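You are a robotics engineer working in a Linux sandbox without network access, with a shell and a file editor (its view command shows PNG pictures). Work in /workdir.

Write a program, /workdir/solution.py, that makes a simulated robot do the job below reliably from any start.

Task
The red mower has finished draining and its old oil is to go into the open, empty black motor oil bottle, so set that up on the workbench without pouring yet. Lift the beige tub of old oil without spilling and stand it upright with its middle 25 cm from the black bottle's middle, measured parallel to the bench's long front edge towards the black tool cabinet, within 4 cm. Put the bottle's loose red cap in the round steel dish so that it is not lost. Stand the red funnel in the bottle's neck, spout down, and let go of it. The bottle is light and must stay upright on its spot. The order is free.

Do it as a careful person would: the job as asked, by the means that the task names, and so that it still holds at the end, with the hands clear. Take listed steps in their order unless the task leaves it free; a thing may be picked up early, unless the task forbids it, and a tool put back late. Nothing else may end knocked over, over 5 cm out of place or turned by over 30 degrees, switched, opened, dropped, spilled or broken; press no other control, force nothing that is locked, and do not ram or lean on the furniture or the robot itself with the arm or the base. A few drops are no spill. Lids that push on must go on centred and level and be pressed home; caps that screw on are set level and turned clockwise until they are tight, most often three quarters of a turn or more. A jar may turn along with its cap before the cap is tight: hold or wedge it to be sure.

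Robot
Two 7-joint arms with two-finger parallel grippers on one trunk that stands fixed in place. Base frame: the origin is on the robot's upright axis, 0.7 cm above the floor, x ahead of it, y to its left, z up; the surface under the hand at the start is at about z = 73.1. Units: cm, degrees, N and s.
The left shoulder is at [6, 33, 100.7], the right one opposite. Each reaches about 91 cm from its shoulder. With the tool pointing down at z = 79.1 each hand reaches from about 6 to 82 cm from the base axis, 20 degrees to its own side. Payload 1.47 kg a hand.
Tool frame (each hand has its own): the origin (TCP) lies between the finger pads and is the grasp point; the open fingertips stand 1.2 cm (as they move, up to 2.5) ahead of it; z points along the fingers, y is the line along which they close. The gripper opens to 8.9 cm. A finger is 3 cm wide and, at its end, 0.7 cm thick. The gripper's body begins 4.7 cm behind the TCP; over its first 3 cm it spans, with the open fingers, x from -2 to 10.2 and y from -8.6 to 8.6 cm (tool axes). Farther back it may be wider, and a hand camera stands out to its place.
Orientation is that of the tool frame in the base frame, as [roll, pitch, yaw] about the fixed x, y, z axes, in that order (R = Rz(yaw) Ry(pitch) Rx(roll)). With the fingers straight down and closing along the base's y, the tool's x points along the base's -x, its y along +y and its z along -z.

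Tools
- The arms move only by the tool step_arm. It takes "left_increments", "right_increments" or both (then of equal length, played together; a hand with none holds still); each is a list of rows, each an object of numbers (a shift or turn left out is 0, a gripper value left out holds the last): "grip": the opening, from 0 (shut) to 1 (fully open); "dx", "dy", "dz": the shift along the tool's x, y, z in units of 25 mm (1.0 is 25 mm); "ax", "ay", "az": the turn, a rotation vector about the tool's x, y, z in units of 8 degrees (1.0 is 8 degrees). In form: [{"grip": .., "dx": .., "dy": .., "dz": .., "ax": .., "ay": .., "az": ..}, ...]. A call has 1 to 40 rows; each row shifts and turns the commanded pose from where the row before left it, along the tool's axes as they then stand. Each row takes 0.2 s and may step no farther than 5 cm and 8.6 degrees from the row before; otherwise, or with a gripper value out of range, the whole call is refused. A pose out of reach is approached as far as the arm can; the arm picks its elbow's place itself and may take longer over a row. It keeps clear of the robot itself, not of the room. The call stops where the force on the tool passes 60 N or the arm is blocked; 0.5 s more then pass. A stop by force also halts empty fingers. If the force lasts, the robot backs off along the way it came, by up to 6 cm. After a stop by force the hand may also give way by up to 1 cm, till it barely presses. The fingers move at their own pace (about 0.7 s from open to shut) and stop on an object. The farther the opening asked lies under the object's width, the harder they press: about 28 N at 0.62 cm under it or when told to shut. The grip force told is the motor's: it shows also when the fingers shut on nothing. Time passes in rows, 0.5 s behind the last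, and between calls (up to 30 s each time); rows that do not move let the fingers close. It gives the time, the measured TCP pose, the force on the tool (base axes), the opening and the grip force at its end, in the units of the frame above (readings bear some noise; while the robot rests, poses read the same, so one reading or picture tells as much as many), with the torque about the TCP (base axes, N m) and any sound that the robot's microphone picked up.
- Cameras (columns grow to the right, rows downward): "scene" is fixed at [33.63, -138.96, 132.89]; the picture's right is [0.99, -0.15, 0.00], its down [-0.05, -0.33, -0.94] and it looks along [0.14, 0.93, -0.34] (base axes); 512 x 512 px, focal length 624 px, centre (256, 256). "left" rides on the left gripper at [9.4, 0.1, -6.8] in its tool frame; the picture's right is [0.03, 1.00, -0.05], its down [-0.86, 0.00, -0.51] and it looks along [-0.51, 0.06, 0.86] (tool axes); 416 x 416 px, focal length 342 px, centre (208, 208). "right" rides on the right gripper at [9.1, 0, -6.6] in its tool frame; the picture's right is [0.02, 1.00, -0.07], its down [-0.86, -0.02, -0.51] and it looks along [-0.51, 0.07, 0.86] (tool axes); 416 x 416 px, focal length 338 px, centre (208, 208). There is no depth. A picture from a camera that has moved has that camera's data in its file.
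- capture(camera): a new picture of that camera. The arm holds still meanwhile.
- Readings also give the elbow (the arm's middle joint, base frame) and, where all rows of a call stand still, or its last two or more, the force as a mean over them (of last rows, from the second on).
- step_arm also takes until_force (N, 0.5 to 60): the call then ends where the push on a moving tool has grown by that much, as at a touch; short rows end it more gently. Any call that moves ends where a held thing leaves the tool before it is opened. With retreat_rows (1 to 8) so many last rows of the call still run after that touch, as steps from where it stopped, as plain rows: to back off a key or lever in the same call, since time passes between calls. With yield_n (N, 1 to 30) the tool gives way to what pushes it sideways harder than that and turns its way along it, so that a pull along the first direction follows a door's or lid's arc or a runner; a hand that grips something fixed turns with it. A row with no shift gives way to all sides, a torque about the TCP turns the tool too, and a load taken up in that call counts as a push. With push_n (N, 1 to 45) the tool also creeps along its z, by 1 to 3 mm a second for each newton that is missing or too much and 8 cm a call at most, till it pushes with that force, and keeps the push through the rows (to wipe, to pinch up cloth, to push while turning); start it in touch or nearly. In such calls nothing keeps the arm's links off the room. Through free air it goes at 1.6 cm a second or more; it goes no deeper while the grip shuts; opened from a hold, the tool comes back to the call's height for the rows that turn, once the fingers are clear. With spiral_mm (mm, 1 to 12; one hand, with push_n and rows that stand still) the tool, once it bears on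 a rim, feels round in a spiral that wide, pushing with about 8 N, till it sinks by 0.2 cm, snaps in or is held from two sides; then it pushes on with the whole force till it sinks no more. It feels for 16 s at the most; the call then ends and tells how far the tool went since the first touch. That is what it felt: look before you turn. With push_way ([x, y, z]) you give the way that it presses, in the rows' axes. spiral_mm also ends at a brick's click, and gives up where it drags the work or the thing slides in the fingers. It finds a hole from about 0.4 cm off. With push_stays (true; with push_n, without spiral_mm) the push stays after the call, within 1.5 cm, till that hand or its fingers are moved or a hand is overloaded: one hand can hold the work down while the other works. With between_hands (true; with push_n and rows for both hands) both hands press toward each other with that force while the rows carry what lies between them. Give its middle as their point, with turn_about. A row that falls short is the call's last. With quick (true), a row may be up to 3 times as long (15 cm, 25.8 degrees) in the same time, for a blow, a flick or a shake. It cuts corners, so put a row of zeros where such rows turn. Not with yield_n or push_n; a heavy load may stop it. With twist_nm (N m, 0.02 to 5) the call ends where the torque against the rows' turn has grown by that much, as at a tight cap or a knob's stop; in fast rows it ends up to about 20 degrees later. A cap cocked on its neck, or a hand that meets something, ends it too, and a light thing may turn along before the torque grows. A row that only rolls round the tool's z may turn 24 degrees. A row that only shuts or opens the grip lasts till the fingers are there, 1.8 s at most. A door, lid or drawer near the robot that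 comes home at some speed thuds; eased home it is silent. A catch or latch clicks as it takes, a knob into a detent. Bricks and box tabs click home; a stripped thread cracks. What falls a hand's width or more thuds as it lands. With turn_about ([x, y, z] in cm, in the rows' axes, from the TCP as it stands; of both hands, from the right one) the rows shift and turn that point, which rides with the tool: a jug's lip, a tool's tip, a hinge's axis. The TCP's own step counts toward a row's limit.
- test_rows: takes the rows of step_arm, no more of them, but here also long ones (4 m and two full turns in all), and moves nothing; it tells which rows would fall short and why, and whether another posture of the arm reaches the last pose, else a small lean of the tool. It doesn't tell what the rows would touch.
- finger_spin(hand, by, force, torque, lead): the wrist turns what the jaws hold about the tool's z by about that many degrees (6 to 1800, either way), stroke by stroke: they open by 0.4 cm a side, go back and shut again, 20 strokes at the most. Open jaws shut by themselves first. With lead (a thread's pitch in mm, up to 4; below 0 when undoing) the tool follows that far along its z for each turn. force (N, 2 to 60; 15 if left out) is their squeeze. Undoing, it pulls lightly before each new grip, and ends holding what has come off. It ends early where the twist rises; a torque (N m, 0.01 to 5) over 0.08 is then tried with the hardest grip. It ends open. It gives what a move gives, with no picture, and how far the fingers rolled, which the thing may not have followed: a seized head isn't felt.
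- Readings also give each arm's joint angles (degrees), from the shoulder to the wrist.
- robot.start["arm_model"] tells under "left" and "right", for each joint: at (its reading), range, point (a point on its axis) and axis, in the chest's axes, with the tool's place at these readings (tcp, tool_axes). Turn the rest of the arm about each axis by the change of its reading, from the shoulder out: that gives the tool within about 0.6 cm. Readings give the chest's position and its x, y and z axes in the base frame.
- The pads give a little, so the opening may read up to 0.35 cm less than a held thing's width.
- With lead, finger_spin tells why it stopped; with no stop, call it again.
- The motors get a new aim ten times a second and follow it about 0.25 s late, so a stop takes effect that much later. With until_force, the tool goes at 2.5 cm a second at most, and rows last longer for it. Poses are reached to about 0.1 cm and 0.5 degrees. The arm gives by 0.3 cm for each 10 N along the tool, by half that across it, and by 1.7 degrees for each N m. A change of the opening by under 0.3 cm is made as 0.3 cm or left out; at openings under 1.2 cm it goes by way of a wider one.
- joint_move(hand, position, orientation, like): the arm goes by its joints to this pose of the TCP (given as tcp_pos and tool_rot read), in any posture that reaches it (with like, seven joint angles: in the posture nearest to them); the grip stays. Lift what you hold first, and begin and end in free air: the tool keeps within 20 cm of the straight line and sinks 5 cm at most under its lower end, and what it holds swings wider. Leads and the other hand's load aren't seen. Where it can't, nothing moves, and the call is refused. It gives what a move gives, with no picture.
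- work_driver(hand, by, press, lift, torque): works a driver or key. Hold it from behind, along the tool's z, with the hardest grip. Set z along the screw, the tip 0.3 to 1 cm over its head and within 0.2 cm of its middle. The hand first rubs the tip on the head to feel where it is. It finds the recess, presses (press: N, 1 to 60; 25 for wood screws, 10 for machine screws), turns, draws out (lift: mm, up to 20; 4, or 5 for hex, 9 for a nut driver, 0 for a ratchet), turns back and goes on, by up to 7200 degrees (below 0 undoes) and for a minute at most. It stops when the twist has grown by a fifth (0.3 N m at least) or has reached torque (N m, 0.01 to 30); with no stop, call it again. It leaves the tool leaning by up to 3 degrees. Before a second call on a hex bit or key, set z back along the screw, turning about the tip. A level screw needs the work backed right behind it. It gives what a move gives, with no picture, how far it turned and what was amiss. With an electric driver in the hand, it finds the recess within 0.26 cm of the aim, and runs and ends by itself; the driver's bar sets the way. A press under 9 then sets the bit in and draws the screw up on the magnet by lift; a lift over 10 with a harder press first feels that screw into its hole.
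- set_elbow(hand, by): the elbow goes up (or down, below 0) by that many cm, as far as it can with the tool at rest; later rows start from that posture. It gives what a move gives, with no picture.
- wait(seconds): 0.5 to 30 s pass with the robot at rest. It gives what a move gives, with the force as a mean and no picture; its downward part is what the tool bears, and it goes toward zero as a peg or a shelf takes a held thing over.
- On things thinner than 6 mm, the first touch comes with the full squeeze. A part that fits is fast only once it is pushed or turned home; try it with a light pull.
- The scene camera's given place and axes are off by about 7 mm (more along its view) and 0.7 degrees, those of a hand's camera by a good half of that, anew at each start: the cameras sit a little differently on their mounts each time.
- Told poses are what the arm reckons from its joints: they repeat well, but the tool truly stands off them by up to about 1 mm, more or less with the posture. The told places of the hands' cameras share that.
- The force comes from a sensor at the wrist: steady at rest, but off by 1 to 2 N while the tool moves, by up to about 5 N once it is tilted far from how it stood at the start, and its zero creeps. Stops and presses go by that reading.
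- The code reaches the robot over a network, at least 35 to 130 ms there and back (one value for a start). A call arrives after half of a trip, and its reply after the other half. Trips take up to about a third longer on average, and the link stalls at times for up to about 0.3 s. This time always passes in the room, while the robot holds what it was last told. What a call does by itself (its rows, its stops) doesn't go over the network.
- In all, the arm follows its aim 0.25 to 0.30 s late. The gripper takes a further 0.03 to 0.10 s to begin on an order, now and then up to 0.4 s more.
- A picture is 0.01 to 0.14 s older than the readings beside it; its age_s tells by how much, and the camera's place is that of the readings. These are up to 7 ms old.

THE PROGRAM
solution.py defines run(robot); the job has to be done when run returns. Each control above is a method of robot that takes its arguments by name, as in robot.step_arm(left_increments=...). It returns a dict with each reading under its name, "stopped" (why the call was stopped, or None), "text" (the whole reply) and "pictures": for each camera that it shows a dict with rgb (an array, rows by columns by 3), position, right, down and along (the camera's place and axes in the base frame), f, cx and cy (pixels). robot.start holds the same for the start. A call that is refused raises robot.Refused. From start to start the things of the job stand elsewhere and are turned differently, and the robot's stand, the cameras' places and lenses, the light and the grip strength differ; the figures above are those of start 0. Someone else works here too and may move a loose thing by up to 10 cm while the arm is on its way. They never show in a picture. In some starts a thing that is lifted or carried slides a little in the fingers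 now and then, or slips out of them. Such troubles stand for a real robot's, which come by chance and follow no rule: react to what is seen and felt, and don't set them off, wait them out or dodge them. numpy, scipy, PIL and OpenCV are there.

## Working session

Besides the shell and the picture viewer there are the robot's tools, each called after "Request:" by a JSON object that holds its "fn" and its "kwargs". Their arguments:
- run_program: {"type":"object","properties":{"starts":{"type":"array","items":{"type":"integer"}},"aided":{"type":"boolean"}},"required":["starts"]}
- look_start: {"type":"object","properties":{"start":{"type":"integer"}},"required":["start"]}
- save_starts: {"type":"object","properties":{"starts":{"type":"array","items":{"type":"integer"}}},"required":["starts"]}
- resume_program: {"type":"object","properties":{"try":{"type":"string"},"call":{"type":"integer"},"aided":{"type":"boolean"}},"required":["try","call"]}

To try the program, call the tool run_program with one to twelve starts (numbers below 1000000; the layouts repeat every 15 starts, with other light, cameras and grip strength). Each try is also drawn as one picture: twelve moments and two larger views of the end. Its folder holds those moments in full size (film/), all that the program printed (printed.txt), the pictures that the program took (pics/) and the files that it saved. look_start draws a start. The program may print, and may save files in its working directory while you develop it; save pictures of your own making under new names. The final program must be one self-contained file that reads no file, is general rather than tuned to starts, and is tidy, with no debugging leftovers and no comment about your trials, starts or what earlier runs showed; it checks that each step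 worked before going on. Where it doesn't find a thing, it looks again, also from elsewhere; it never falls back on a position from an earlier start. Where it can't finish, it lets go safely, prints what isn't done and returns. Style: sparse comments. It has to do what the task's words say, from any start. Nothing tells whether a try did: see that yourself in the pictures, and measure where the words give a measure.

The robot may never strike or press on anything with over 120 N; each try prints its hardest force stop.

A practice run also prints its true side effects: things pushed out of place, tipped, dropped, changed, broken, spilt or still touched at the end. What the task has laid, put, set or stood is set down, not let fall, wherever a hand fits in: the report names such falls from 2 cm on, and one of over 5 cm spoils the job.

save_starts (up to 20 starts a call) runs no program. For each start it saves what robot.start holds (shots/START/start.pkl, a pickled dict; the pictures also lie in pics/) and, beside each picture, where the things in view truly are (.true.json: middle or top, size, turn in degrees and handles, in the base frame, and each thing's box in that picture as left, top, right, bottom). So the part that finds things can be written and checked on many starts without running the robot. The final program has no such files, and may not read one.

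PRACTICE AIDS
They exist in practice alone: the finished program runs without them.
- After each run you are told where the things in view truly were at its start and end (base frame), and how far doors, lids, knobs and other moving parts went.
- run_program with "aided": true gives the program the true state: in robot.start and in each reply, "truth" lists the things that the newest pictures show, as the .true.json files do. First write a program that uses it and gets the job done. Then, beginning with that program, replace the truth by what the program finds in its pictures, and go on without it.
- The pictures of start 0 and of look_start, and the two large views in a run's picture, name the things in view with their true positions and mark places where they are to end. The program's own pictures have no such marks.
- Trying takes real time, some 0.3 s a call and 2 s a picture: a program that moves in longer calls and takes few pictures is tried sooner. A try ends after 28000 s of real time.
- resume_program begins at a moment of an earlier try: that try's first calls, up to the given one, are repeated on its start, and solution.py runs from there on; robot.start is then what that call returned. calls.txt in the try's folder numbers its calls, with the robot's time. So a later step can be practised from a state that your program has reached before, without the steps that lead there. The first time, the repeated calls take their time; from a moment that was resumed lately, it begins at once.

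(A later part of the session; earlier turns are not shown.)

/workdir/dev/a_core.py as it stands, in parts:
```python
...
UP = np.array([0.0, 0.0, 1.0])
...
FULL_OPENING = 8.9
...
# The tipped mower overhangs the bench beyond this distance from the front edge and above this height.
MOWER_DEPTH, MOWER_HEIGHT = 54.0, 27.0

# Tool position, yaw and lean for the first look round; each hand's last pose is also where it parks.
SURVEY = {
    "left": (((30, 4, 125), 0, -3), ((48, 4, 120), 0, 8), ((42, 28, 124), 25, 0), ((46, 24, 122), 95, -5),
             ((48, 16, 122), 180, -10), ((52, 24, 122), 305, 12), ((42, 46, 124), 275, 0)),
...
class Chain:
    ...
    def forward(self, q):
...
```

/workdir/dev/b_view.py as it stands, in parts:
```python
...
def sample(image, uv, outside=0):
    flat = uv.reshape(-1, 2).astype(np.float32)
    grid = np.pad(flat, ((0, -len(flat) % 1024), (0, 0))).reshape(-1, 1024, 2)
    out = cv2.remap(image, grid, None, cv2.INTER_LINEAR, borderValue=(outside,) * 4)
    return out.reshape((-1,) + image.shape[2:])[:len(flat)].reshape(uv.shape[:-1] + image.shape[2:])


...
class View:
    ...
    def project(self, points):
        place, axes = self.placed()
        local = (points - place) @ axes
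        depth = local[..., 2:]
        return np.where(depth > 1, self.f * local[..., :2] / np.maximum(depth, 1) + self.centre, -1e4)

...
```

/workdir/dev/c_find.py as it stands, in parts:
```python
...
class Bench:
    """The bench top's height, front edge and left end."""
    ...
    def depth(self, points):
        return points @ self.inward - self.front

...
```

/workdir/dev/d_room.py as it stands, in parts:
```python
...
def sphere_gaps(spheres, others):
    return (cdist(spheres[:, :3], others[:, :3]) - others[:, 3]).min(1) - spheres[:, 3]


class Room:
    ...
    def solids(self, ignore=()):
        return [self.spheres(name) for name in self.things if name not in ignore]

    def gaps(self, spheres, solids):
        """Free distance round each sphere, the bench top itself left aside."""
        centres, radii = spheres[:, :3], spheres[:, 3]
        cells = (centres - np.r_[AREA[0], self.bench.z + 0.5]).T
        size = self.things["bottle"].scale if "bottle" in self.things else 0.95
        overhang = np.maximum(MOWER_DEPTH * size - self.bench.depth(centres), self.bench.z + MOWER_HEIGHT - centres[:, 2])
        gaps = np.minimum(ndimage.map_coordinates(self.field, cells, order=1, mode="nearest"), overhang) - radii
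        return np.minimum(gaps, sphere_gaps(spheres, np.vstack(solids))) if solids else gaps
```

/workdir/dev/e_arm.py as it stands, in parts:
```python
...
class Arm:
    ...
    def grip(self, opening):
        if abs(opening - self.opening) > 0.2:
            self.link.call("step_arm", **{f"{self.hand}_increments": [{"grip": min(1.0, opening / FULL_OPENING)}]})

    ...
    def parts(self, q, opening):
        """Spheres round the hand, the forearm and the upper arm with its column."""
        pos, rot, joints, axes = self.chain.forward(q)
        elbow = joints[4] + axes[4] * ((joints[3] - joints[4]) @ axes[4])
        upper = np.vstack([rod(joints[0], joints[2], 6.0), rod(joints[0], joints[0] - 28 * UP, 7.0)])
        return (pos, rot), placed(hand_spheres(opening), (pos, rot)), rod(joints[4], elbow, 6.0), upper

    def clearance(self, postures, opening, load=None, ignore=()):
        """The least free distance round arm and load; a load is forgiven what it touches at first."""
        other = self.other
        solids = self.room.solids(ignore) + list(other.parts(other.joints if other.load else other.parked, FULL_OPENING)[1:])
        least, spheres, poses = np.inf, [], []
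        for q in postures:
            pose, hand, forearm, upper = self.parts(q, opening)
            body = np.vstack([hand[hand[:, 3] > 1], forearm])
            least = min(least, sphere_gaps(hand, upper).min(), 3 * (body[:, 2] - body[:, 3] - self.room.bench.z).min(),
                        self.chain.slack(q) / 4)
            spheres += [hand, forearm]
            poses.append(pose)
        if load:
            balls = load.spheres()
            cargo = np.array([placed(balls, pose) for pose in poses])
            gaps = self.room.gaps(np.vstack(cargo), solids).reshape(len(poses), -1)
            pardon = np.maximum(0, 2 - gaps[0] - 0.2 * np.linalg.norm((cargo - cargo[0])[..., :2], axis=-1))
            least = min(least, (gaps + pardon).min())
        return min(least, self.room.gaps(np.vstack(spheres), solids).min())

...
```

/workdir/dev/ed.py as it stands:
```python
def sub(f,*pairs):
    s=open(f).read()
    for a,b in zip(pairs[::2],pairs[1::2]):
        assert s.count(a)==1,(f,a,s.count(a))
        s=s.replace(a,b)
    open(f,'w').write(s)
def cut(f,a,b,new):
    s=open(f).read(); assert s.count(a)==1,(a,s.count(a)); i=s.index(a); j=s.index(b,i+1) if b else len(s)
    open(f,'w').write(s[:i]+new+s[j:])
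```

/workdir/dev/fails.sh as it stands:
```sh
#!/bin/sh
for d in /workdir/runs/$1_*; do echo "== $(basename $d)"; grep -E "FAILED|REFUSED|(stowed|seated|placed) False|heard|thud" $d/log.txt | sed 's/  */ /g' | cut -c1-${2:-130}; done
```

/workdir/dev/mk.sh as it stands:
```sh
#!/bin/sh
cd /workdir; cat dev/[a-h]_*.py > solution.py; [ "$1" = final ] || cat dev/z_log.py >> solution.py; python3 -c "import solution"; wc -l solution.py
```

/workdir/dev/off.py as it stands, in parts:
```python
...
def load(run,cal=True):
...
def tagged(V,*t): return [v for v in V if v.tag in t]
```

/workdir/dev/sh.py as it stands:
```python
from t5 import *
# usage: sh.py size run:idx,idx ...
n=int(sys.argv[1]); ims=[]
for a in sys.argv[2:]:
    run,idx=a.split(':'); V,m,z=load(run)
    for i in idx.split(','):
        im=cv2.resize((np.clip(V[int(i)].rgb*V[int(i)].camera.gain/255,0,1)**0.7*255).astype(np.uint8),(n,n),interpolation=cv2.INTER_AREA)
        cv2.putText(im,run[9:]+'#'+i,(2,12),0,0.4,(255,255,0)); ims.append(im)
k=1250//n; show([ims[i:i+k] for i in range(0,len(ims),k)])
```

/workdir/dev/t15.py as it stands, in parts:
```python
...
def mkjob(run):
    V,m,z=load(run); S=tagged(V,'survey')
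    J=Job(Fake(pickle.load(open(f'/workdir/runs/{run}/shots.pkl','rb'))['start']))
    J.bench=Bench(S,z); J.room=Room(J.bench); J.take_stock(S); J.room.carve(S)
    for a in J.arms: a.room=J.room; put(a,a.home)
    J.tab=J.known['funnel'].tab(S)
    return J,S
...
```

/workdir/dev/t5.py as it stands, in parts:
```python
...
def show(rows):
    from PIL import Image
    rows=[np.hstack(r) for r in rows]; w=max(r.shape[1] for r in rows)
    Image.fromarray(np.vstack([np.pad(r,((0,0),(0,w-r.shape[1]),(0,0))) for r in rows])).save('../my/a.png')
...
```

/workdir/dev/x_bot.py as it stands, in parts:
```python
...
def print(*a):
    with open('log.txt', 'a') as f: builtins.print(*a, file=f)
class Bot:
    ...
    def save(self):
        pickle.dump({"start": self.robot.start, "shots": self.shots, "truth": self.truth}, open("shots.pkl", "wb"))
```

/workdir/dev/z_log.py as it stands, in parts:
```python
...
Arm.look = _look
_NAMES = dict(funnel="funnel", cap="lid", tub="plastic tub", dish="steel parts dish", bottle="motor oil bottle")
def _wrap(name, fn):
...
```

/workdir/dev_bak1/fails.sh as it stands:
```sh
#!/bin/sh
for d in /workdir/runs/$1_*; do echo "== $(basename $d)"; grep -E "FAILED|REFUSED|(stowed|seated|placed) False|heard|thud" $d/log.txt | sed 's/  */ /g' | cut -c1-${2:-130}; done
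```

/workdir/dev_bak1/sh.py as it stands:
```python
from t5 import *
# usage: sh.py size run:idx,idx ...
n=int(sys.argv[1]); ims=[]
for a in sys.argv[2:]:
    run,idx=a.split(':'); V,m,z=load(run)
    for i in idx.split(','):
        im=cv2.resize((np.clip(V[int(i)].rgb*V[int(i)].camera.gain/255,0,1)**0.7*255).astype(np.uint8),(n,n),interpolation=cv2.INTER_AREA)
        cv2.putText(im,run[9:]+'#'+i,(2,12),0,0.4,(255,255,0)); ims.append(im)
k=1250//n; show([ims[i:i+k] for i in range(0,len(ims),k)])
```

```bash
cd /workdir && sh dev/fails.sh 013; for s in 13 14; do sed -n '/> insert/,/> funnel_seated/p' runs/013_start$s/log.txt | grep -v "~ look" | sed 's/  */ /g; s/q \[[^]]*\]//; s/k[01]\.[0-9]* s0.00//; s/ holds Funnel//' | cut -c1-150; done; grep "note Neck" runs/013_start14/log.txt | sed 's/  */ /g'
```

```text
== 013_start10
== 013_start11
== 013_start12
== 013_start13
 44 69.7 FAILED stow_cap it slipped out of the fingers
 51 78.5 < cap_stowed False 0.3s 
 66 99.5 FAILED stow_cap it slipped out of the fingers
 73 108.4 < cap_stowed False 0.3s 
== 013_start14
== 013_start8
== 013_start9
 69 121.6 FAILED seat_funnel the left arm fell short (out of reach)
 72 127.2 FAILED release the left arm fell short (out of reach)
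 72 127.2 < funnel_seated False 0.0s 
136 217.9 > insert right([ 61.57 14.93 115.29] [ 0.01 0. -1. ] ) tip [ 61.71 14.97 102.83] .
137 219.1 ~ step_ r 2 [56.44, 13.71, 112.2] F [-0.4, 0.0, -0.4] o 0.72  
139 219.1 < sight_funnel right([ 61.74 14.81 112.62] [-0.01 0.03 -1. ] ) tip [ 61.6 15.16 100.17] 0.0s ('TRUE', [62.5, 14.7, 106.4], 180)
140 220.1 ~ step_ r 1 [56.39, 14.09, 111.86] F [-0.3, 0.2, -0.3] o 0.72  
141 222.7 ~ step_ r 10 [56.37, 14.09, 109.45] F [-0.2, 0.1, -0.1] o 0.72  
143 222.7 < sight_funnel right([ 61.69 15.22 109.86] [-0.01 0. -1. ] ) tip [61.61 15.23 97.4 ] 0.0s ('TRUE', [62.5, 14.9, 103.7], 179)
144 227.5 ~ step_ r 22 [56.42, 14.09, 104.96] F [0.1, 0.3, 0.4] o 0.64  STOP stopped in row 21 (right hand): the force on the tool changed by as much 
144 227.5 > release right([ 61.74 15.21 105.43] [ 0. 0. -1.] ) tip [61.79 15.22 92.97] funnel 3.00
144 227.5 < note Funnel([ 61.74 15.21 105.43] [ 0. 0. -1.] ) 0.0s ('TRUE', [62.5, 14.9, 103.7], 179)
145 228.7 ~ step_ r {'grip': 0.33707865168539325} [56.42, 14.09, 104.96] F [-0.1, 0.2, 0.2] o 3.0  
146 230.6 ~ step_ r 6 [52.17, 13.25, 111.72] F [0.0, 0.0, -0.1] o 3.0  
146 230.6 > funnel_seated
 89 150.7 > insert right([ 58.03 7.41 115.56] [ 0.01 -0. -1. ] ) tip [ 58.12 7.38 102.96] .
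 90 152.0 ~ step_ r 2 [57.3, 2.33, 112.34] F [-0.5, -0.2, -1.2] o 0.65  
 92 152.0 < sight_funnel right([ 57.83 7.44 113.03] [ 0. 0.02 -1. ] ) tip [ 57.87 7.67 100.44] 0.0s ('TRUE', [57.3, 8.4, 106.9], 179)
 93 153.1 ~ step_ r 1 [57.41, 2.4, 111.93] F [-0.4, -0.4, -1.2] o 0.65  
 94 155.7 ~ step_ r 10 [57.44, 2.51, 109.62] F [-0.3, -0.2, -1.3] o 0.65  
 96 155.7 < sight_funnel right([ 58.02 7.49 110.2 ] [-0. 0.02 -1. ] ) tip [57.96 7.68 97.6 ] 0.0s ('TRUE', [57.4, 8.4, 104.1], 179)
 97 160.8 ~ step_ r 22 [57.41, 2.64, 105.26] F [-0.5, -0.5, -0.6] o 0.65  STOP stopped in row 20 (right hand): the force on the tool changed by as muc
 97 160.8 > release right([ 57.99 7.63 105.77] [-0. 0. -1.] ) tip [57.95 7.66 93.18] funnel 3.00
 97 160.8 < note Funnel([ 57.99 7.63 105.77] [-0. 0. -1.] ) 0.0s ('TRUE', [57.4, 8.4, 104.1], 179)
 98 162.2 ~ step_ r {'grip': 0.33707865168539325} [57.41, 2.64, 105.26] F [-0.5, -0.3, -1.2] o 3.0  
 99 164.1 ~ step_ r 6 [56.92, -1.49, 112.11] F [-0.3, -0.1, -1.2] o 3.0  
 99 164.1 > funnel_seated
 29 41.9 < note Neck([57.94 7.56 97.84] [ 0. -0. 1.] k1.02 s0.99) 0.0s ('TRUE', [57.9, 7.5, 88.1], 0)
 57 93.7 < note Neck([57.95 7.52 97.84] [0. 0. 1.] k1.02 s1.00) 0.0s ('TRUE', [57.9, 7.5, 88.1], 0)
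 89 150.7 < note Neck([57.91 7.6 97.85] [0. 0. 1.] k1.02 s0.99) 0.0s ('TRUE', [57.9, 7.5, 88.1], 0)
106 176.3 < note Neck([57.91 7.6 97.85] [0. 0. 1.] k1.02 s0.99) 0.0s ('TRUE', [58.0, 7.6, 88.1], 0)
136 241.7 < note Neck([57.91 7.6 97.85] [0. 0. 1.] k1.02 s0.99) 0.0s ('TRUE', [58.0, 7.6, 88.1], 0)
```

```bash
cd /workdir && cat > dev/lg.sh <<'EOF'
#!/bin/sh
# lg.sh run from to
awk -v a=$2 -v b=$3 '$1>=a && $1<=b' /workdir/runs/$1/log.txt | grep -v " > " | sed 's/  */ /g; s/k[01]\.[0-9]* s0.00//; s/\(grip.: 0\...\)[0-9]*/\1/; s/, /,/g' | cut -c1-${4:-160}
EOF
sh dev/lg.sh 013_start9 66 80; echo; sh dev/lg.sh 013_start13 42 82 | grep -v "look\|Dish\|joint"
```

```text
 66 111.0 ~ look l #26
 67 115.2 ~ step_ l 17 [27.65,-33.25,84.91] F [-0.5,2.3,-0.5] o 5.0 q [51,50,12,75,52,59,68] 
 68 117.3 ~ step_ l {'grip': 0.0} [27.58,-33.34,84.94] F [-0.1,2.5,0.9] o 1.76 q [51,50,12,75,52,59,68] 
 68 117.3 < pick Grasp(left [ 27.6 -33.36 84.92] z[-0.6 -0.51 -0.62] then=True) 3.3s 
 69 121.6 ~ step_ l 27 [28.26,-29.11,87.07] F [-0.6,-0.1,-0.2] o 1.76 q [81,36,-9,87,-9,48,60] {'left hand out of reach,approached as far as the arm can': 'row 
 69 121.6 FAILED seat_funnel the left arm fell short (out of reach)
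 70 125.3 ~ step_ l 12 [28.22,-29.11,84.88] F [-0.3,0.0,0.2] o 1.76 q [62,38,15,87,-28,49,72] 
 70 125.3 < note Funnel([ 37.19 -32.2 80.32] [-0.87 0.3 0.39] ) 0.0s ('TRUE',[27.2,-34.8,80.4],0)
 71 126.3 ~ step_ l {'grip': 0.47} [28.22,-29.11,84.87] F [-0.6,-0.1,0.5] o 4.25 q [62,38,15,87,-28,49,72] 
 72 127.2 ~ step_ l 6 [28.12,-29.11,85.12] F [-0.6,-0.2,0.3] o 4.28 q [62,38,15,87,-28,49,72] {'left hand out of reach,approached as far as the arm can': 'row 1
 72 127.2 FAILED release the left arm fell short (out of reach)
 72 127.2 < funnel_seated False 0.0s 
 73 128.8 ~ step_ l 2 [28.07,-29.0,92.36] F [-0.5,0.0,0.0] o 4.25 q [62,33,16,83,-25,58,68] 
 74 130.5 ~ joint l 0 [56.64,9.27,126.77] F [-0.6,-0.4,0.1] o 4.25 q [26,17,5,49,-10,98,28] 
 75 131.8 ~ step_ l {'grip': 1.0} [56.64,9.13,126.75] F [-0.8,-0.5,0.1] o 8.87 q [26,18,5,48,-10,98,28] 
 76 131.8 ~ look l #27
 77 135.1 ~ step_ l 12 [54.18,21.39,124.37] F [-0.4,0.3,-0.1] o 8.87 q [18,21,-8,42,3,118,102] 
 78 135.1 ~ look l #28
 78 135.1 < note Neck([54.16 9.16 94.99] [0. 0. 1.] k1.00 s1.00) 0.0s ('TRUE',[54.2,9.2,85.2],0)
 79 137.6 ~ step_ l 7 [42.11,46.15,123.99] F [-0.1,0.2,-0.5] o 8.87 q [4,-9,-20,80,-3,108,78] 
 80 139.5 ~ joint r 0 [34.5,-43.43,110.9] F [0.1,0.0,0.2] o 8.87 q [-20,-33,0,124,0,89,70] 

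 42 65.2 ~ step_ l 17 [29.65,17.76,79.27] F [0.2,0.0,0.6] o 6.48 q [31,-15,2,167,2,29,151] 
 43 66.4 ~ step_ l {'grip': 0.0} [29.65,17.77,79.28] F [0.4,0.1,0.6] o 3.92 q [30,-15,2,167,2,29,151] 
 43 66.4 < pick Grasp(left [29.75 17.69 79.31] z[ 0. 0. -1.] then=False) 0.5s 
 44 69.7 ~ step_ l 20 [37.29,37.09,84.95] F [0.1,-0.5,0.4] o 0.0 q [14,-20,-22,157,-11,42,121] STOP stopped in row 14 (left hand): the held thing left the tool;
 44 69.7 FAILED stow_cap it slipped out of the fingers
 44 69.7 < note Cap([37.34 37.05 77.57] [-0. -0. 1.] ) 0.0s ('TRUE',[29.7,17.7,77.7],0)
 45 70.7 ~ step_ l {'grip': 0.33} [37.29,37.09,84.95] F [0.1,-0.4,0.3] o 3.0 q [14,-20,-22,157,-11,42,121] 
 46 72.1 ~ step_ l 4 [37.32,37.09,92.95] F [-0.2,-0.4,0.2] o 3.0 q [12,-30,-18,150,-10,59,122] 
 47 74.0 ~ step_ l 5 [41.16,48.92,106.74] F [0.3,-0.3,0.0] o 3.0 q [8,-16,-19,116,-22,86,113] 
 48 75.2 ~ step_ l {'grip': 1.0} [41.12,48.82,106.76] F [0.3,0.0,0.1] o 8.84 q [8,-16,-19,117,-22,86,114] 
 50 78.5 ~ step_ l 12 [49.61,52.42,105.11] F [-0.2,0.0,0.2] o 8.84 q [13,-1,-37,104,0,77,6] 
 51 78.5 < cap_stowed False 0.3s 
 52 79.9 ~ step_ l 2 [52.31,53.7,110.36] F [-0.3,0.1,0.1] o 8.84 q [10,8,-38,87,5,87,3] 
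 54 82.2 ~ step_ l 8 [52.28,41.47,110.28] F [-0.2,0.2,0.2] o 8.84 q [17,-1,-27,96,0,86,-40] 
 56 84.0 ~ step_ l 4 [49.5,37.03,106.94] F [0.0,-0.2,0.1] o 8.84 q [24,-9,-27,109,-4,80,-2] 
 58 86.3 ~ step_ l 8 [43.44,47.64,107.1] F [0.2,-0.3,0.2] o 8.84 q [10,-17,-27,116,-8,80,46] 
 59 86.3 < note Cap([33.27 31.53 77.56] [ 0. -0. 1.] k1.01 s1.00) 0.0s ('TRUE',[33.3,31.5,77.7],0)
 60 87.7 ~ step_ l {'grip': 0.73} [43.43,47.61,107.07] F [0.0,-0.1,0.2] o 6.43 q [10,-17,-27,116,-8,80,46] 
 62 92.3 ~ step_ l 2 [33.26,31.5,87.38] F [0.0,-0.4,0.3] o 6.43 q [5,-33,-2,163,-1,50,-96] 
 64 96.3 ~ step_ l 17 [33.29,31.54,79.14] F [0.0,0.0,0.0] o 6.43 q [5,-16,-3,168,-2,29,-96] 
 65 98.1 ~ step_ l {'grip': 0.0} [33.29,31.54,79.16] F [0.1,0.1,0.0] o 3.96 q [5,-17,-3,168,-2,29,-96] 
 65 98.1 < pick Grasp(left [33.27 31.53 79.3 ] z[ 0. 0. -1.] then=False) 0.8s 
 66 99.5 ~ step_ l 13 [35.07,34.94,83.36] F [0.3,-0.2,0.0] o 0.0 q [2,-22,-7,163,-4,39,-101] STOP stopped in row 5 (left hand): the held thing left the tool; th
 66 99.5 FAILED stow_cap it slipped out of the fingers
 66 99.5 < note Cap([35.02 34.83 77.57] [-0. 0. 1.] ) 0.0s ('TRUE',[33.3,31.5,77.7],0)
 67 100.7 ~ step_ l {'grip': 0.33} [35.06,34.93,83.36] F [0.1,-0.1,-0.2] o 3.0 q [2,-22,-7,163,-4,39,-101] 
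 68 102.4 ~ step_ l 5 [35.07,34.96,91.41] F [0.1,-0.3,-0.2] o 3.0 q [2,-33,-6,156,-4,57,-101] 
 69 104.2 ~ step_ l 4 [37.66,40.18,105.14] F [0.1,0.0,0.1] o 3.0 q [6,-31,-14,131,-7,80,-125] 
 70 105.3 ~ step_ l {'grip': 1.0} [37.65,40.16,105.15] F [0.1,0.1,0.3] o 8.88 q [6,-31,-14,131,-7,80,-125] 
 72 108.4 ~ step_ l 8 [46.76,40.13,105.08] F [-0.1,-0.2,0.2] o 8.88 q [-2,-13,-7,116,-2,76,-69] 
 73 108.4 < cap_stowed False 0.3s 
 74 109.8 ~ step_ l 2 [48.0,36.93,110.3] F [0.3,-0.3,-0.2] o 8.88 q [0,-11,-4,106,-1,84,-64] 
 76 112.1 ~ step_ l 8 [54.2,47.53,110.35] F [0.1,-0.1,0.4] o 8.88 q [-8,6,-10,88,1,87,-18] 
 78 114.1 ~ step_ l 5 [50.6,43.81,103.77] F [-0.4,-0.2,0.6] o 8.88 q [-6,6,-10,96,4,89,14] 
 80 116.5 ~ step_ l 8 [45.51,28.72,106.99] F [0.1,0.0,0.1] o 8.88 q [6,-16,0,117,0,79,-24] 
 81 116.5 < note Cap([33.99 31.47 77.57] [-0. -0. 1.] k1.01 s1.00) 0.0s ('TRUE',[34.0,31.5,77.7],0)
 82 117.6 ~ step_ l {'grip': 0.73} [45.51,28.73,106.98] F [0.1,0.0,0.3] o 6.48 q [6,-16,0,117,0,79,-24] 
```

```bash
cd /workdir && grep -n "out of reach" runs/013_start9/log.txt | cut -c100-500; sed -n '68,73p' runs/013_start9/calls.txt | cut -c1-300; ls runs/013_start9/film
```

```text
, -9, 48, 60]  {'left hand out of reach, approached as far as the arm can': 'row 18 (row 18: the arm would meet the other arm; short by 0.4 cm and 3.0 degrees)'}

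, -28, 49, 72]  {'left hand out of reach, approached as far as the arm can': 'row 1 (row 1: the arm would meet the other arm; short by 1.1 cm and 0.0 degrees)'}

68 117.3 s step_arm
69 121.6 s step_arm
70 125.3 s step_arm
71 126.3 s step_arm
72 127.2 s step_arm
73 128.8 s step_arm
00_0s.png
01_17s.png
02_33s.png
03_54s.png
04_71s.png
05_88s.png
06_117s.png
07_139s.png
08_165s.png
09_194s.png
10_229s.png
11_255s.png
```

```bash
cd /workdir/dev && cat > t24.py <<'EOF'
from t15 import *
J,S=mkjob('013_start9'); L,R=J.arms
qr=R.parked; print(qr, R.chain.forward(qr)[2])
o=R.parts(qr,8.9)
for q in ([51,50,12,75,52,59,68],[81,36,-9,87,-9,48,60],[62,38,15,87,-28,49,72],[62,33,16,83,-25,58,68]):
    q=np.array(q,float); p=L.parts(q,2); print(q,p[0][0],p[0][1][:,2]); print(L.chain.forward(q)[2][[0,2,3,4,5,6]].round(0).tolist())
    print([[round(sphere_gaps(a,b).min(),1) for b in o[1:]] for a in p[1:]])
EOF
python3 t24.py | sed 's/np.float64//g'; grep -E "~ (step_|joint) r" ../runs/013_start9/log.txt | awk '$1<70' | tail -2 | cut -c1-140; python3 -c "
from PIL import Image
a=[Image.open('/workdir/runs/013_start9/film/'+f) for f in ('06_117s.png','00_0s.png')]
b=Image.new('RGB',(1024,512)); [b.paste(x.resize((512,512)),(512*i,0)) for i,x in enumerate(a)]; b.save('/workdir/my/a.png')"
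```

```text
[-24.08 -14.96  -0.07  87.04   4.57 105.53 119.17] [[  6.02 -33.02 100.69]
 [  6.02 -33.02 100.69]
 [ -0.88 -29.93 129.  ]
 [  3.75 -32.01 130.35]
 [ 31.3  -44.36 148.26]
 [ 31.3  -44.36 148.26]
 [ 38.97 -46.8  138.92]]
[51. 50. 12. 75. 52. 59. 68.] [ 27.5  -33.72  85.63] [-0.6  -0.51 -0.61]
[[6.0, 33.0, 101.0], [20.0, 16.0, 120.0], [21.0, 12.0, 116.0], [37.0, -17.0, 103.0], [37.0, -17.0, 103.0], [37.0, -26.0, 95.0]]
[[(25.4), (39.9), (11.4)], [(25.7), (34.7), (21.7)], [(51.2), (41.3), (38.2)]]
[81. 36. -9. 87. -9. 48. 60.] [ 27.75 -29.37  86.74] [ 0.24 -0.1  -0.96]
[[6.0, 33.0, 101.0], [9.0, 16.0, 124.0], [10.0, 12.0, 121.0], [20.0, -19.0, 109.0], [20.0, -19.0, 109.0], [24.0, -28.0, 101.0]]
[[(18.6), (22.0), (5.4)], [(23.7), (22.2), (8.7)], [(55.3), (37.4), (35.1)]]
[ 62.  38.  15.  87. -28.  49.  72.] [ 28.08 -29.32  85.08] [ 0.24 -0.11 -0.96]
[[6.0, 33.0, 101.0], [14.0, 17.0, 124.0], [15.0, 13.0, 121.0], [22.0, -19.0, 108.0], [22.0, -19.0, 108.0], [24.0, -28.0, 100.0]]
[[(19.5), (23.6), (5.7)], [(23.8), (25.0), (9.6)], [(54.1), (39.7), (37.6)]]
[ 62.  33.  16.  83. -25.  58.  68.] [ 28.13 -28.97  92.22] [ 0.25 -0.1  -0.96]
[[6.0, 33.0, 101.0], [14.0, 19.0, 125.0], [14.0, 14.0, 123.0], [22.0, -19.0, 115.0], [22.0, -19.0, 115.0], [24.0, -28.0, 107.0]]
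[[(15.7), (17.5), (5.8)], [(20.6), (20.0), (10.6)], [(56.1), (40.8), (39.0)]]
 61  98.7       ~ joint r 0 [18.15, -49.42, 103.67] F [-0.2, 0.3, -0.2] o 8.87 q [-64, -50, -1, 144, 9, 93, 55]  
 64 105.2      ~ step_ r 8 [39.9, -45.97, 124.18] F [0.0, 0.2, 0.0] o 8.87 q [-66, -18, 30, 86, 15, 108, 109]  
```

View /workdir/my/a.png

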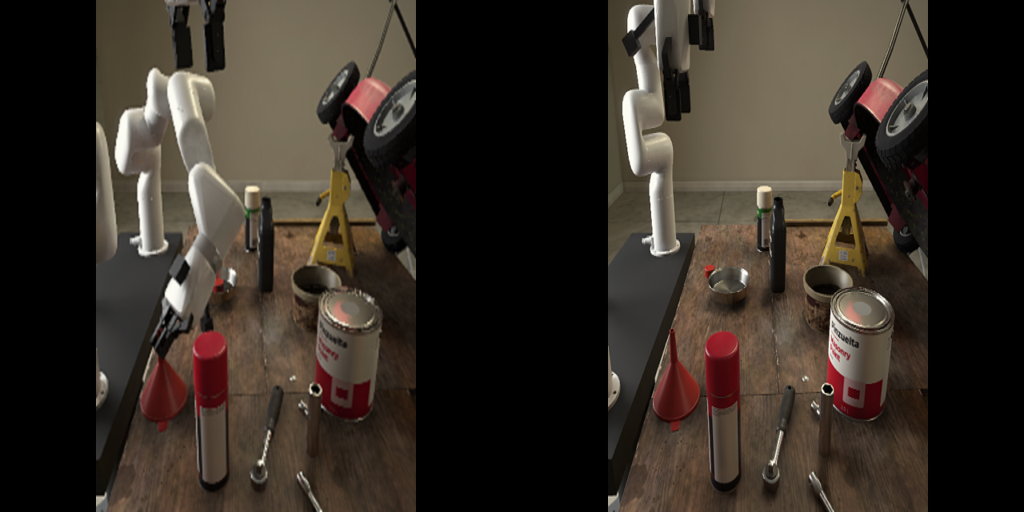

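```bash
cd /workdir/dev && python3 sh.py 416 013_start9:9,10,12 012_start1:9,10,11
```

```text
(no output)
```

View /workdir/my/a.png

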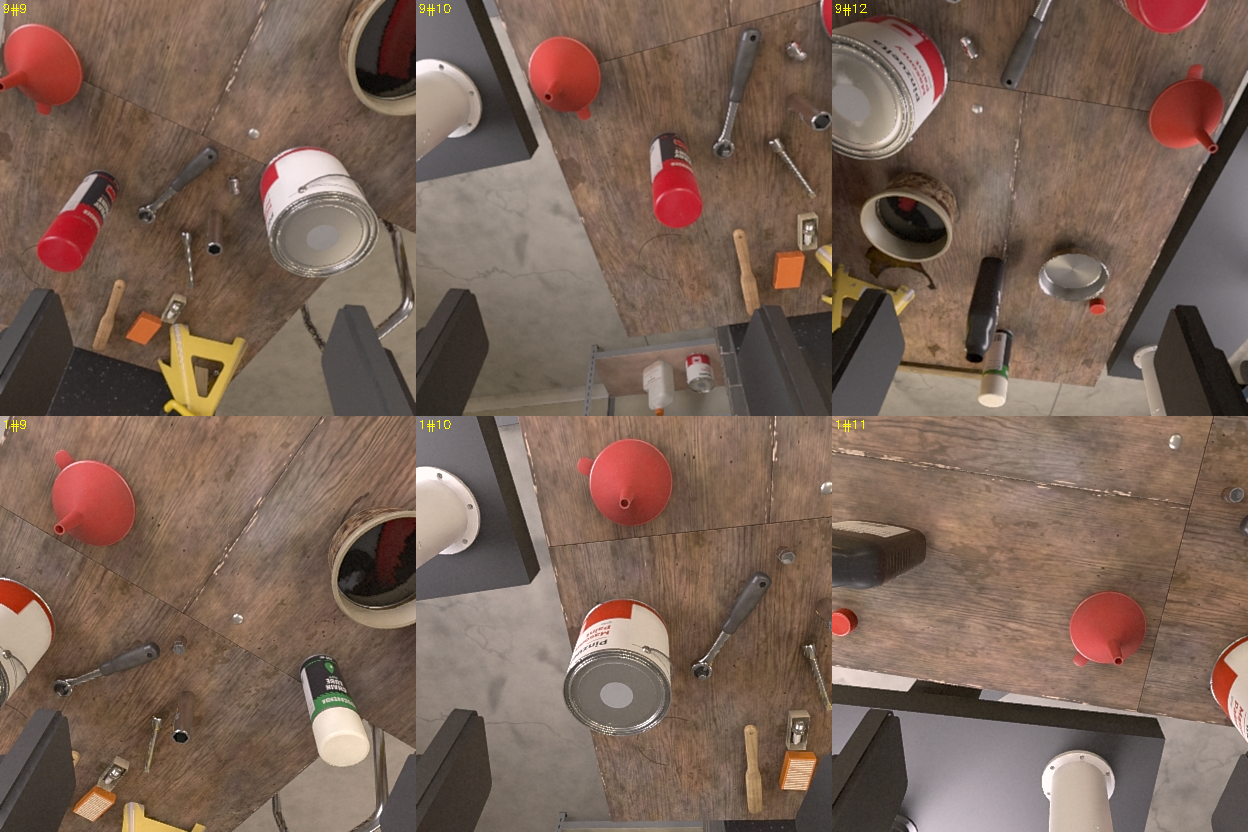

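```bash
cd /workdir/dev && cat > t25.py <<'EOF'
from t15 import *
ims=[]
for run in RUNS:
    V,m,z=load(run); S=tagged(V,'survey'); B=Bench(S,z); b=np.array(S[-1].truth['motor oil bottle']['centre'])
    d,r=np.meshgrid(np.arange(15,60,0.2),np.arange(30,80,0.2),indexing='ij')
    g=(B.front+d)[...,None]*B.inward+(b@B.rightward+r)[...,None]*B.rightward+z*UP
    v=S[9]; im=(np.clip(sample(v.colour,v.project(g))/255,0,1)**0.7*255).astype(np.uint8).copy()
    for k in range(40,80,10): cv2.putText(im,'|%d'%k,((k-30)*5-2,10),0,0.35,(255,255,0))
    for k in range(20,60,10): cv2.putText(im,'-%d'%k,(0,(k-15)*5+3),0,0.35,(255,255,0))
    ims.append(im)
show([ims[i:i+5] for i in range(0,15,5)])
EOF
python3 t25.py
```

```text
(no output)
```

View /workdir/my/a.png

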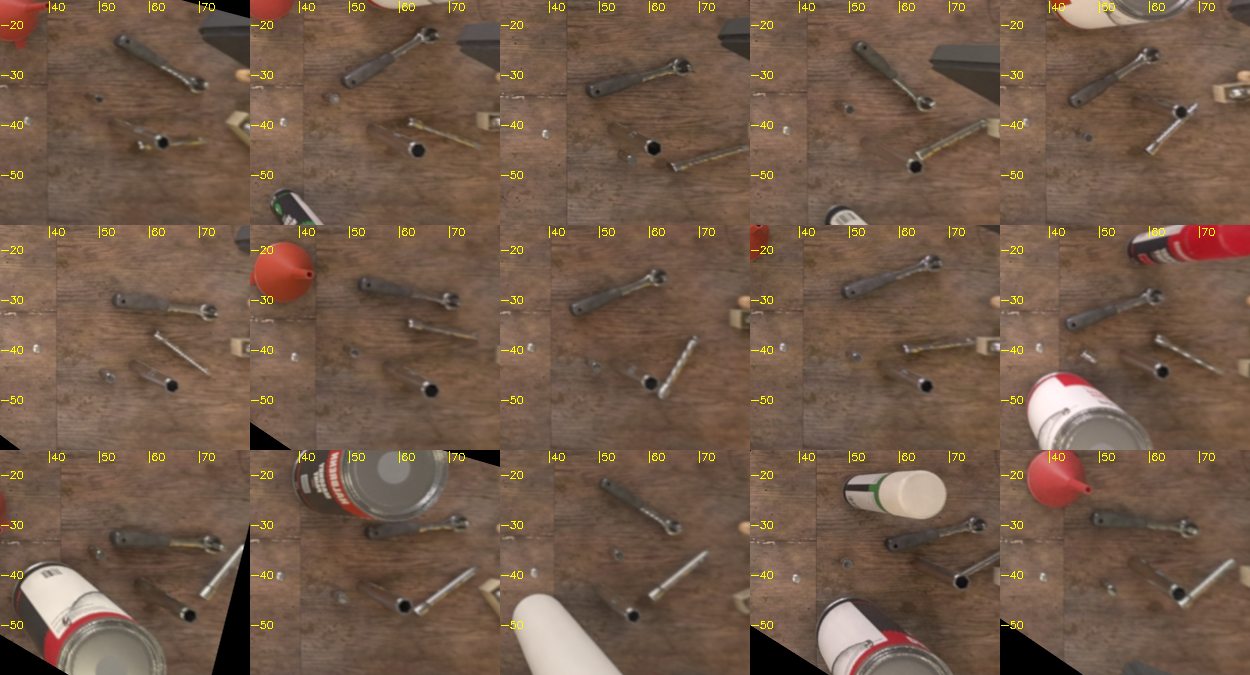

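```bash
cd /workdir/dev && python3 - <<'EOF'
from ed import *
sub('a_core.py','''MOWER_DEPTH, MOWER_HEIGHT = 54.0, 27.0
''','''MOWER_DEPTH, MOWER_HEIGHT = 54.0, 27.0

# Chrome tools mirror the wood and escape the height map, so their corner of the bench is shunned.
TOOLS_OFFSET, TOOLS_DEPTH, TOOLS_HEIGHT = 47.0, 26.0, 12.0
''')
cut('d_room.py','        size = self.things["bottle"]',None,'''        depth, height = self.bench.depth(centres), centres[:, 2] - self.bench.z
        bottle = self.things.get("bottle")
        mower = np.maximum(MOWER_DEPTH * (bottle.scale if bottle else 0.95) - depth, MOWER_HEIGHT - height)
        gaps = np.minimum(ndimage.map_coordinates(self.field, cells, order=1, mode="nearest"), mower) - radii
        if bottle:
            offset = (centres - bottle.origin) @ self.bench.rightward
            tools = np.max([TOOLS_OFFSET - offset, TOOLS_DEPTH - depth, height - TOOLS_HEIGHT], axis=0)
            gaps = np.minimum(gaps, np.maximum(tools - radii, 1.0))
        return np.minimum(gaps, sphere_gaps(spheres, np.vstack(solids))) if solids else gaps
''')
sub('e_arm.py','''        solids = self.room.solids(ignore) + list(other.parts(other.joints if other.load else other.parked, FULL_OPENING)[1:])
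''','''        solids = self.room.solids(ignore) + [[np.r_[other.chain.shoulder, 13.0]]]
        solids += other.parts(other.joints if other.load else other.parked, FULL_OPENING)[1:]
''')
EOF
python3 t15.py | cut -c1-150 > ../my/t15.txt & python3 t22.py 4 1; wait; cat ../my/t15.txt; sh mk.sh
```

```text
[0, 60]
0 | l yaw-80 lean0 0.1s h6 | r yaw39 lean51 6.4s to [12  1] hd 130 | r yaw-139 lean31 0.3s neck m5.0 0.1s | r yaw109 lean0 0.1s legs1 h3.5 m4.2
1 | r yaw-59 lean0 0.4s h6 | r yaw-139 lean51 5.4s to [15  1] hd 69 | r yaw160 lean31 0.3s neck m5.0 0.2s | r yaw-50 lean0 0.2s legs1 h3.5 m3.3
2 | l yaw-80 lean0 0.1s h6 | l yaw-160 lean51 1.5s to [12 -1] hd 155 | r yaw-114 lean31 0.3s neck m5.0 0.1s | r yaw-50 lean0 0.1s legs1 h3.5 m3.9
3 | l yaw-120 lean0 0.2s h6 | r yaw100 lean52 0.6s to [ -5 -10] hd 99 | r yaw-169 lean31 0.3s neck m5.0 0.2s | r yaw-50 lean0 0.2s legs1 h3.5 m2.0
4 | l yaw-80 lean0 0.2s h6 | r yaw140 lean52 0.5s to [ 18 -16] hd 139 | r yaw-129 lean31 0.3s neck m5.0 0.1s | r yaw-69 lean0 0.2s legs1 h3.5 m3.9
5 | l yaw-80 lean0 0.2s h6 | r yaw79 lean52 0.8s to [ -9 -12] hd 125 | r yaw-144 lean31 0.3s neck m5.0 0.1s | r yaw130 lean0 0.2s legs1 h3.5 m5.2
6 | l yaw140 lean19 0.9s h6 | r yaw-40 lean52 1.2s to [-8 20] hd -39 | r yaw-130 lean31 0.4s neck m5.0 0.2s | r yaw-30 lean0 0.2s legs1 h3.5 m3.2
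7 | l yaw-59 lean0 0.1s h6 | r yaw99 lean52 2.3s to [19 -1] hd 100 | r yaw-169 lean31 0.3s neck m5.0 0.2s | r yaw-50 lean0 0.2s legs1 h3.5 m3.4
8 | l yaw-80 lean19 0.6s h6 | r yaw-119 lean51 4.2s to [10  9] hd -120 | r yaw149 lean31 0.3s neck m5.0 0.1s | r yaw130 lean0 0.1s legs1 h3.5 m5.6
9 | l yaw-80 lean0 0.1s h6 | l yaw-120 lean51 4.3s to [20 13] hd 150 | r yaw-119 lean31 0.3s neck m5.0 0.1s | r yaw-50 lean0 0.2s legs1 h3.5 m3.8
10 | l yaw-59 lean0 0.3s h6 | r yaw-40 lean52 2.2s to [-1  2] hd -129 | r yaw139 lean31 0.6s neck m5.0 0.1s | r yaw-50 lean11 0.6s legs2 h3.5 m3.4
11 | l yaw-80 lean0 0.2s h6 | r yaw140 lean52 0.4s to [1 1] hd 139 | r yaw-129 lean31 0.3s neck m5.0 0.1s | r yaw-50 lean0 0.2s legs1 h3.5 m3.5
12 | l yaw19 lean19 1.0s h6 | r yaw140 lean51 0.4s to [13 -6] hd 139 | r yaw-129 lean31 0.3s neck m5.0 0.1s | r yaw109 lean0 1.1s legs2 h3.5 m2.2
13 | l yaw-59 lean0 0.1s h6 | l yaw-159 lean51 1.5s to [13  3] hd 154 | r yaw-114 lean31 0.4s neck m5.0 0.1s | r yaw109 lean0 0.2s legs1 h3.5 m5.9
14 | l yaw-59 lean0 0.1s h6 | r yaw-80 lean51 3.8s to [ 1 10] hd -124 | r yaw144 lean31 0.3s neck m5.0 0.1s | r yaw89 lean24 1.4s legs1 h3.5 m7.0
1705 solution.py
```

```bash
cd /workdir/dev && python3 - <<'EOF'
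from ed import *
sub('a_core.py','47.0, 26.0, 12.0','51.0, 32.0, 11.0')
sub('d_room.py','tools - radii, 1.0','tools - radii, 1.5')
EOF
python3 t15.py 0 1 6 8 | cut -c1-150 > ../my/t15.txt & python3 t15.py 9 10 14 | cut -c1-150; wait; cat ../my/t15.txt; sh mk.sh
```

```text
9 | l yaw-80 lean0 0.1s h6 | r yaw-120 lean51 5.3s to [11  7] hd -119 | r yaw162 lean34 0.6s neck m5.0 0.0s | r yaw-50 lean0 0.1s legs1 h3.5 m3.8
10 | l yaw-59 lean0 0.3s h6 | r yaw-100 lean51 0.6s to [-4 -7] hd -99 | r yaw169 lean31 0.3s neck m5.0 0.1s | r yaw-50 lean11 0.6s legs2 h3.5 m3.4
14 | l yaw-59 lean0 0.1s h6 | r yaw-100 lean51 0.5s to [1 7] hd -99 | r yaw169 lean31 0.3s neck m5.0 0.1s | r yaw89 lean24 1.4s legs1 h3.5 m7.0
0 | l yaw-80 lean0 0.1s h6 | r yaw-119 lean52 1.0s to [12 10] hd -120 | r yaw149 lean31 0.3s neck m5.0 0.1s | r yaw109 lean0 0.1s legs1 h3.5 m4.2
1 | r yaw-59 lean0 0.4s h6 | r yaw-59 lean51 5.2s to [15 10] hd -60 | r yaw-150 lean31 0.3s neck m5.0 0.1s | r yaw-50 lean0 0.2s legs1 h3.5 m3.3
6 | l yaw140 lean19 0.8s h6 | r yaw160 lean51 0.6s to [1 2] hd 114 | r yaw-154 lean31 0.2s neck m5.0 0.3s | r yaw-30 lean0 0.2s legs1 h3.5 m3.2
8 | l yaw-80 lean19 0.6s h6 | r yaw-79 lean51 1.2s to [1 9] hd -80 | r yaw-170 lean31 0.3s neck m5.0 0.1s | r yaw130 lean0 0.1s legs1 h3.5 m5.6
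1705 solution.py
```

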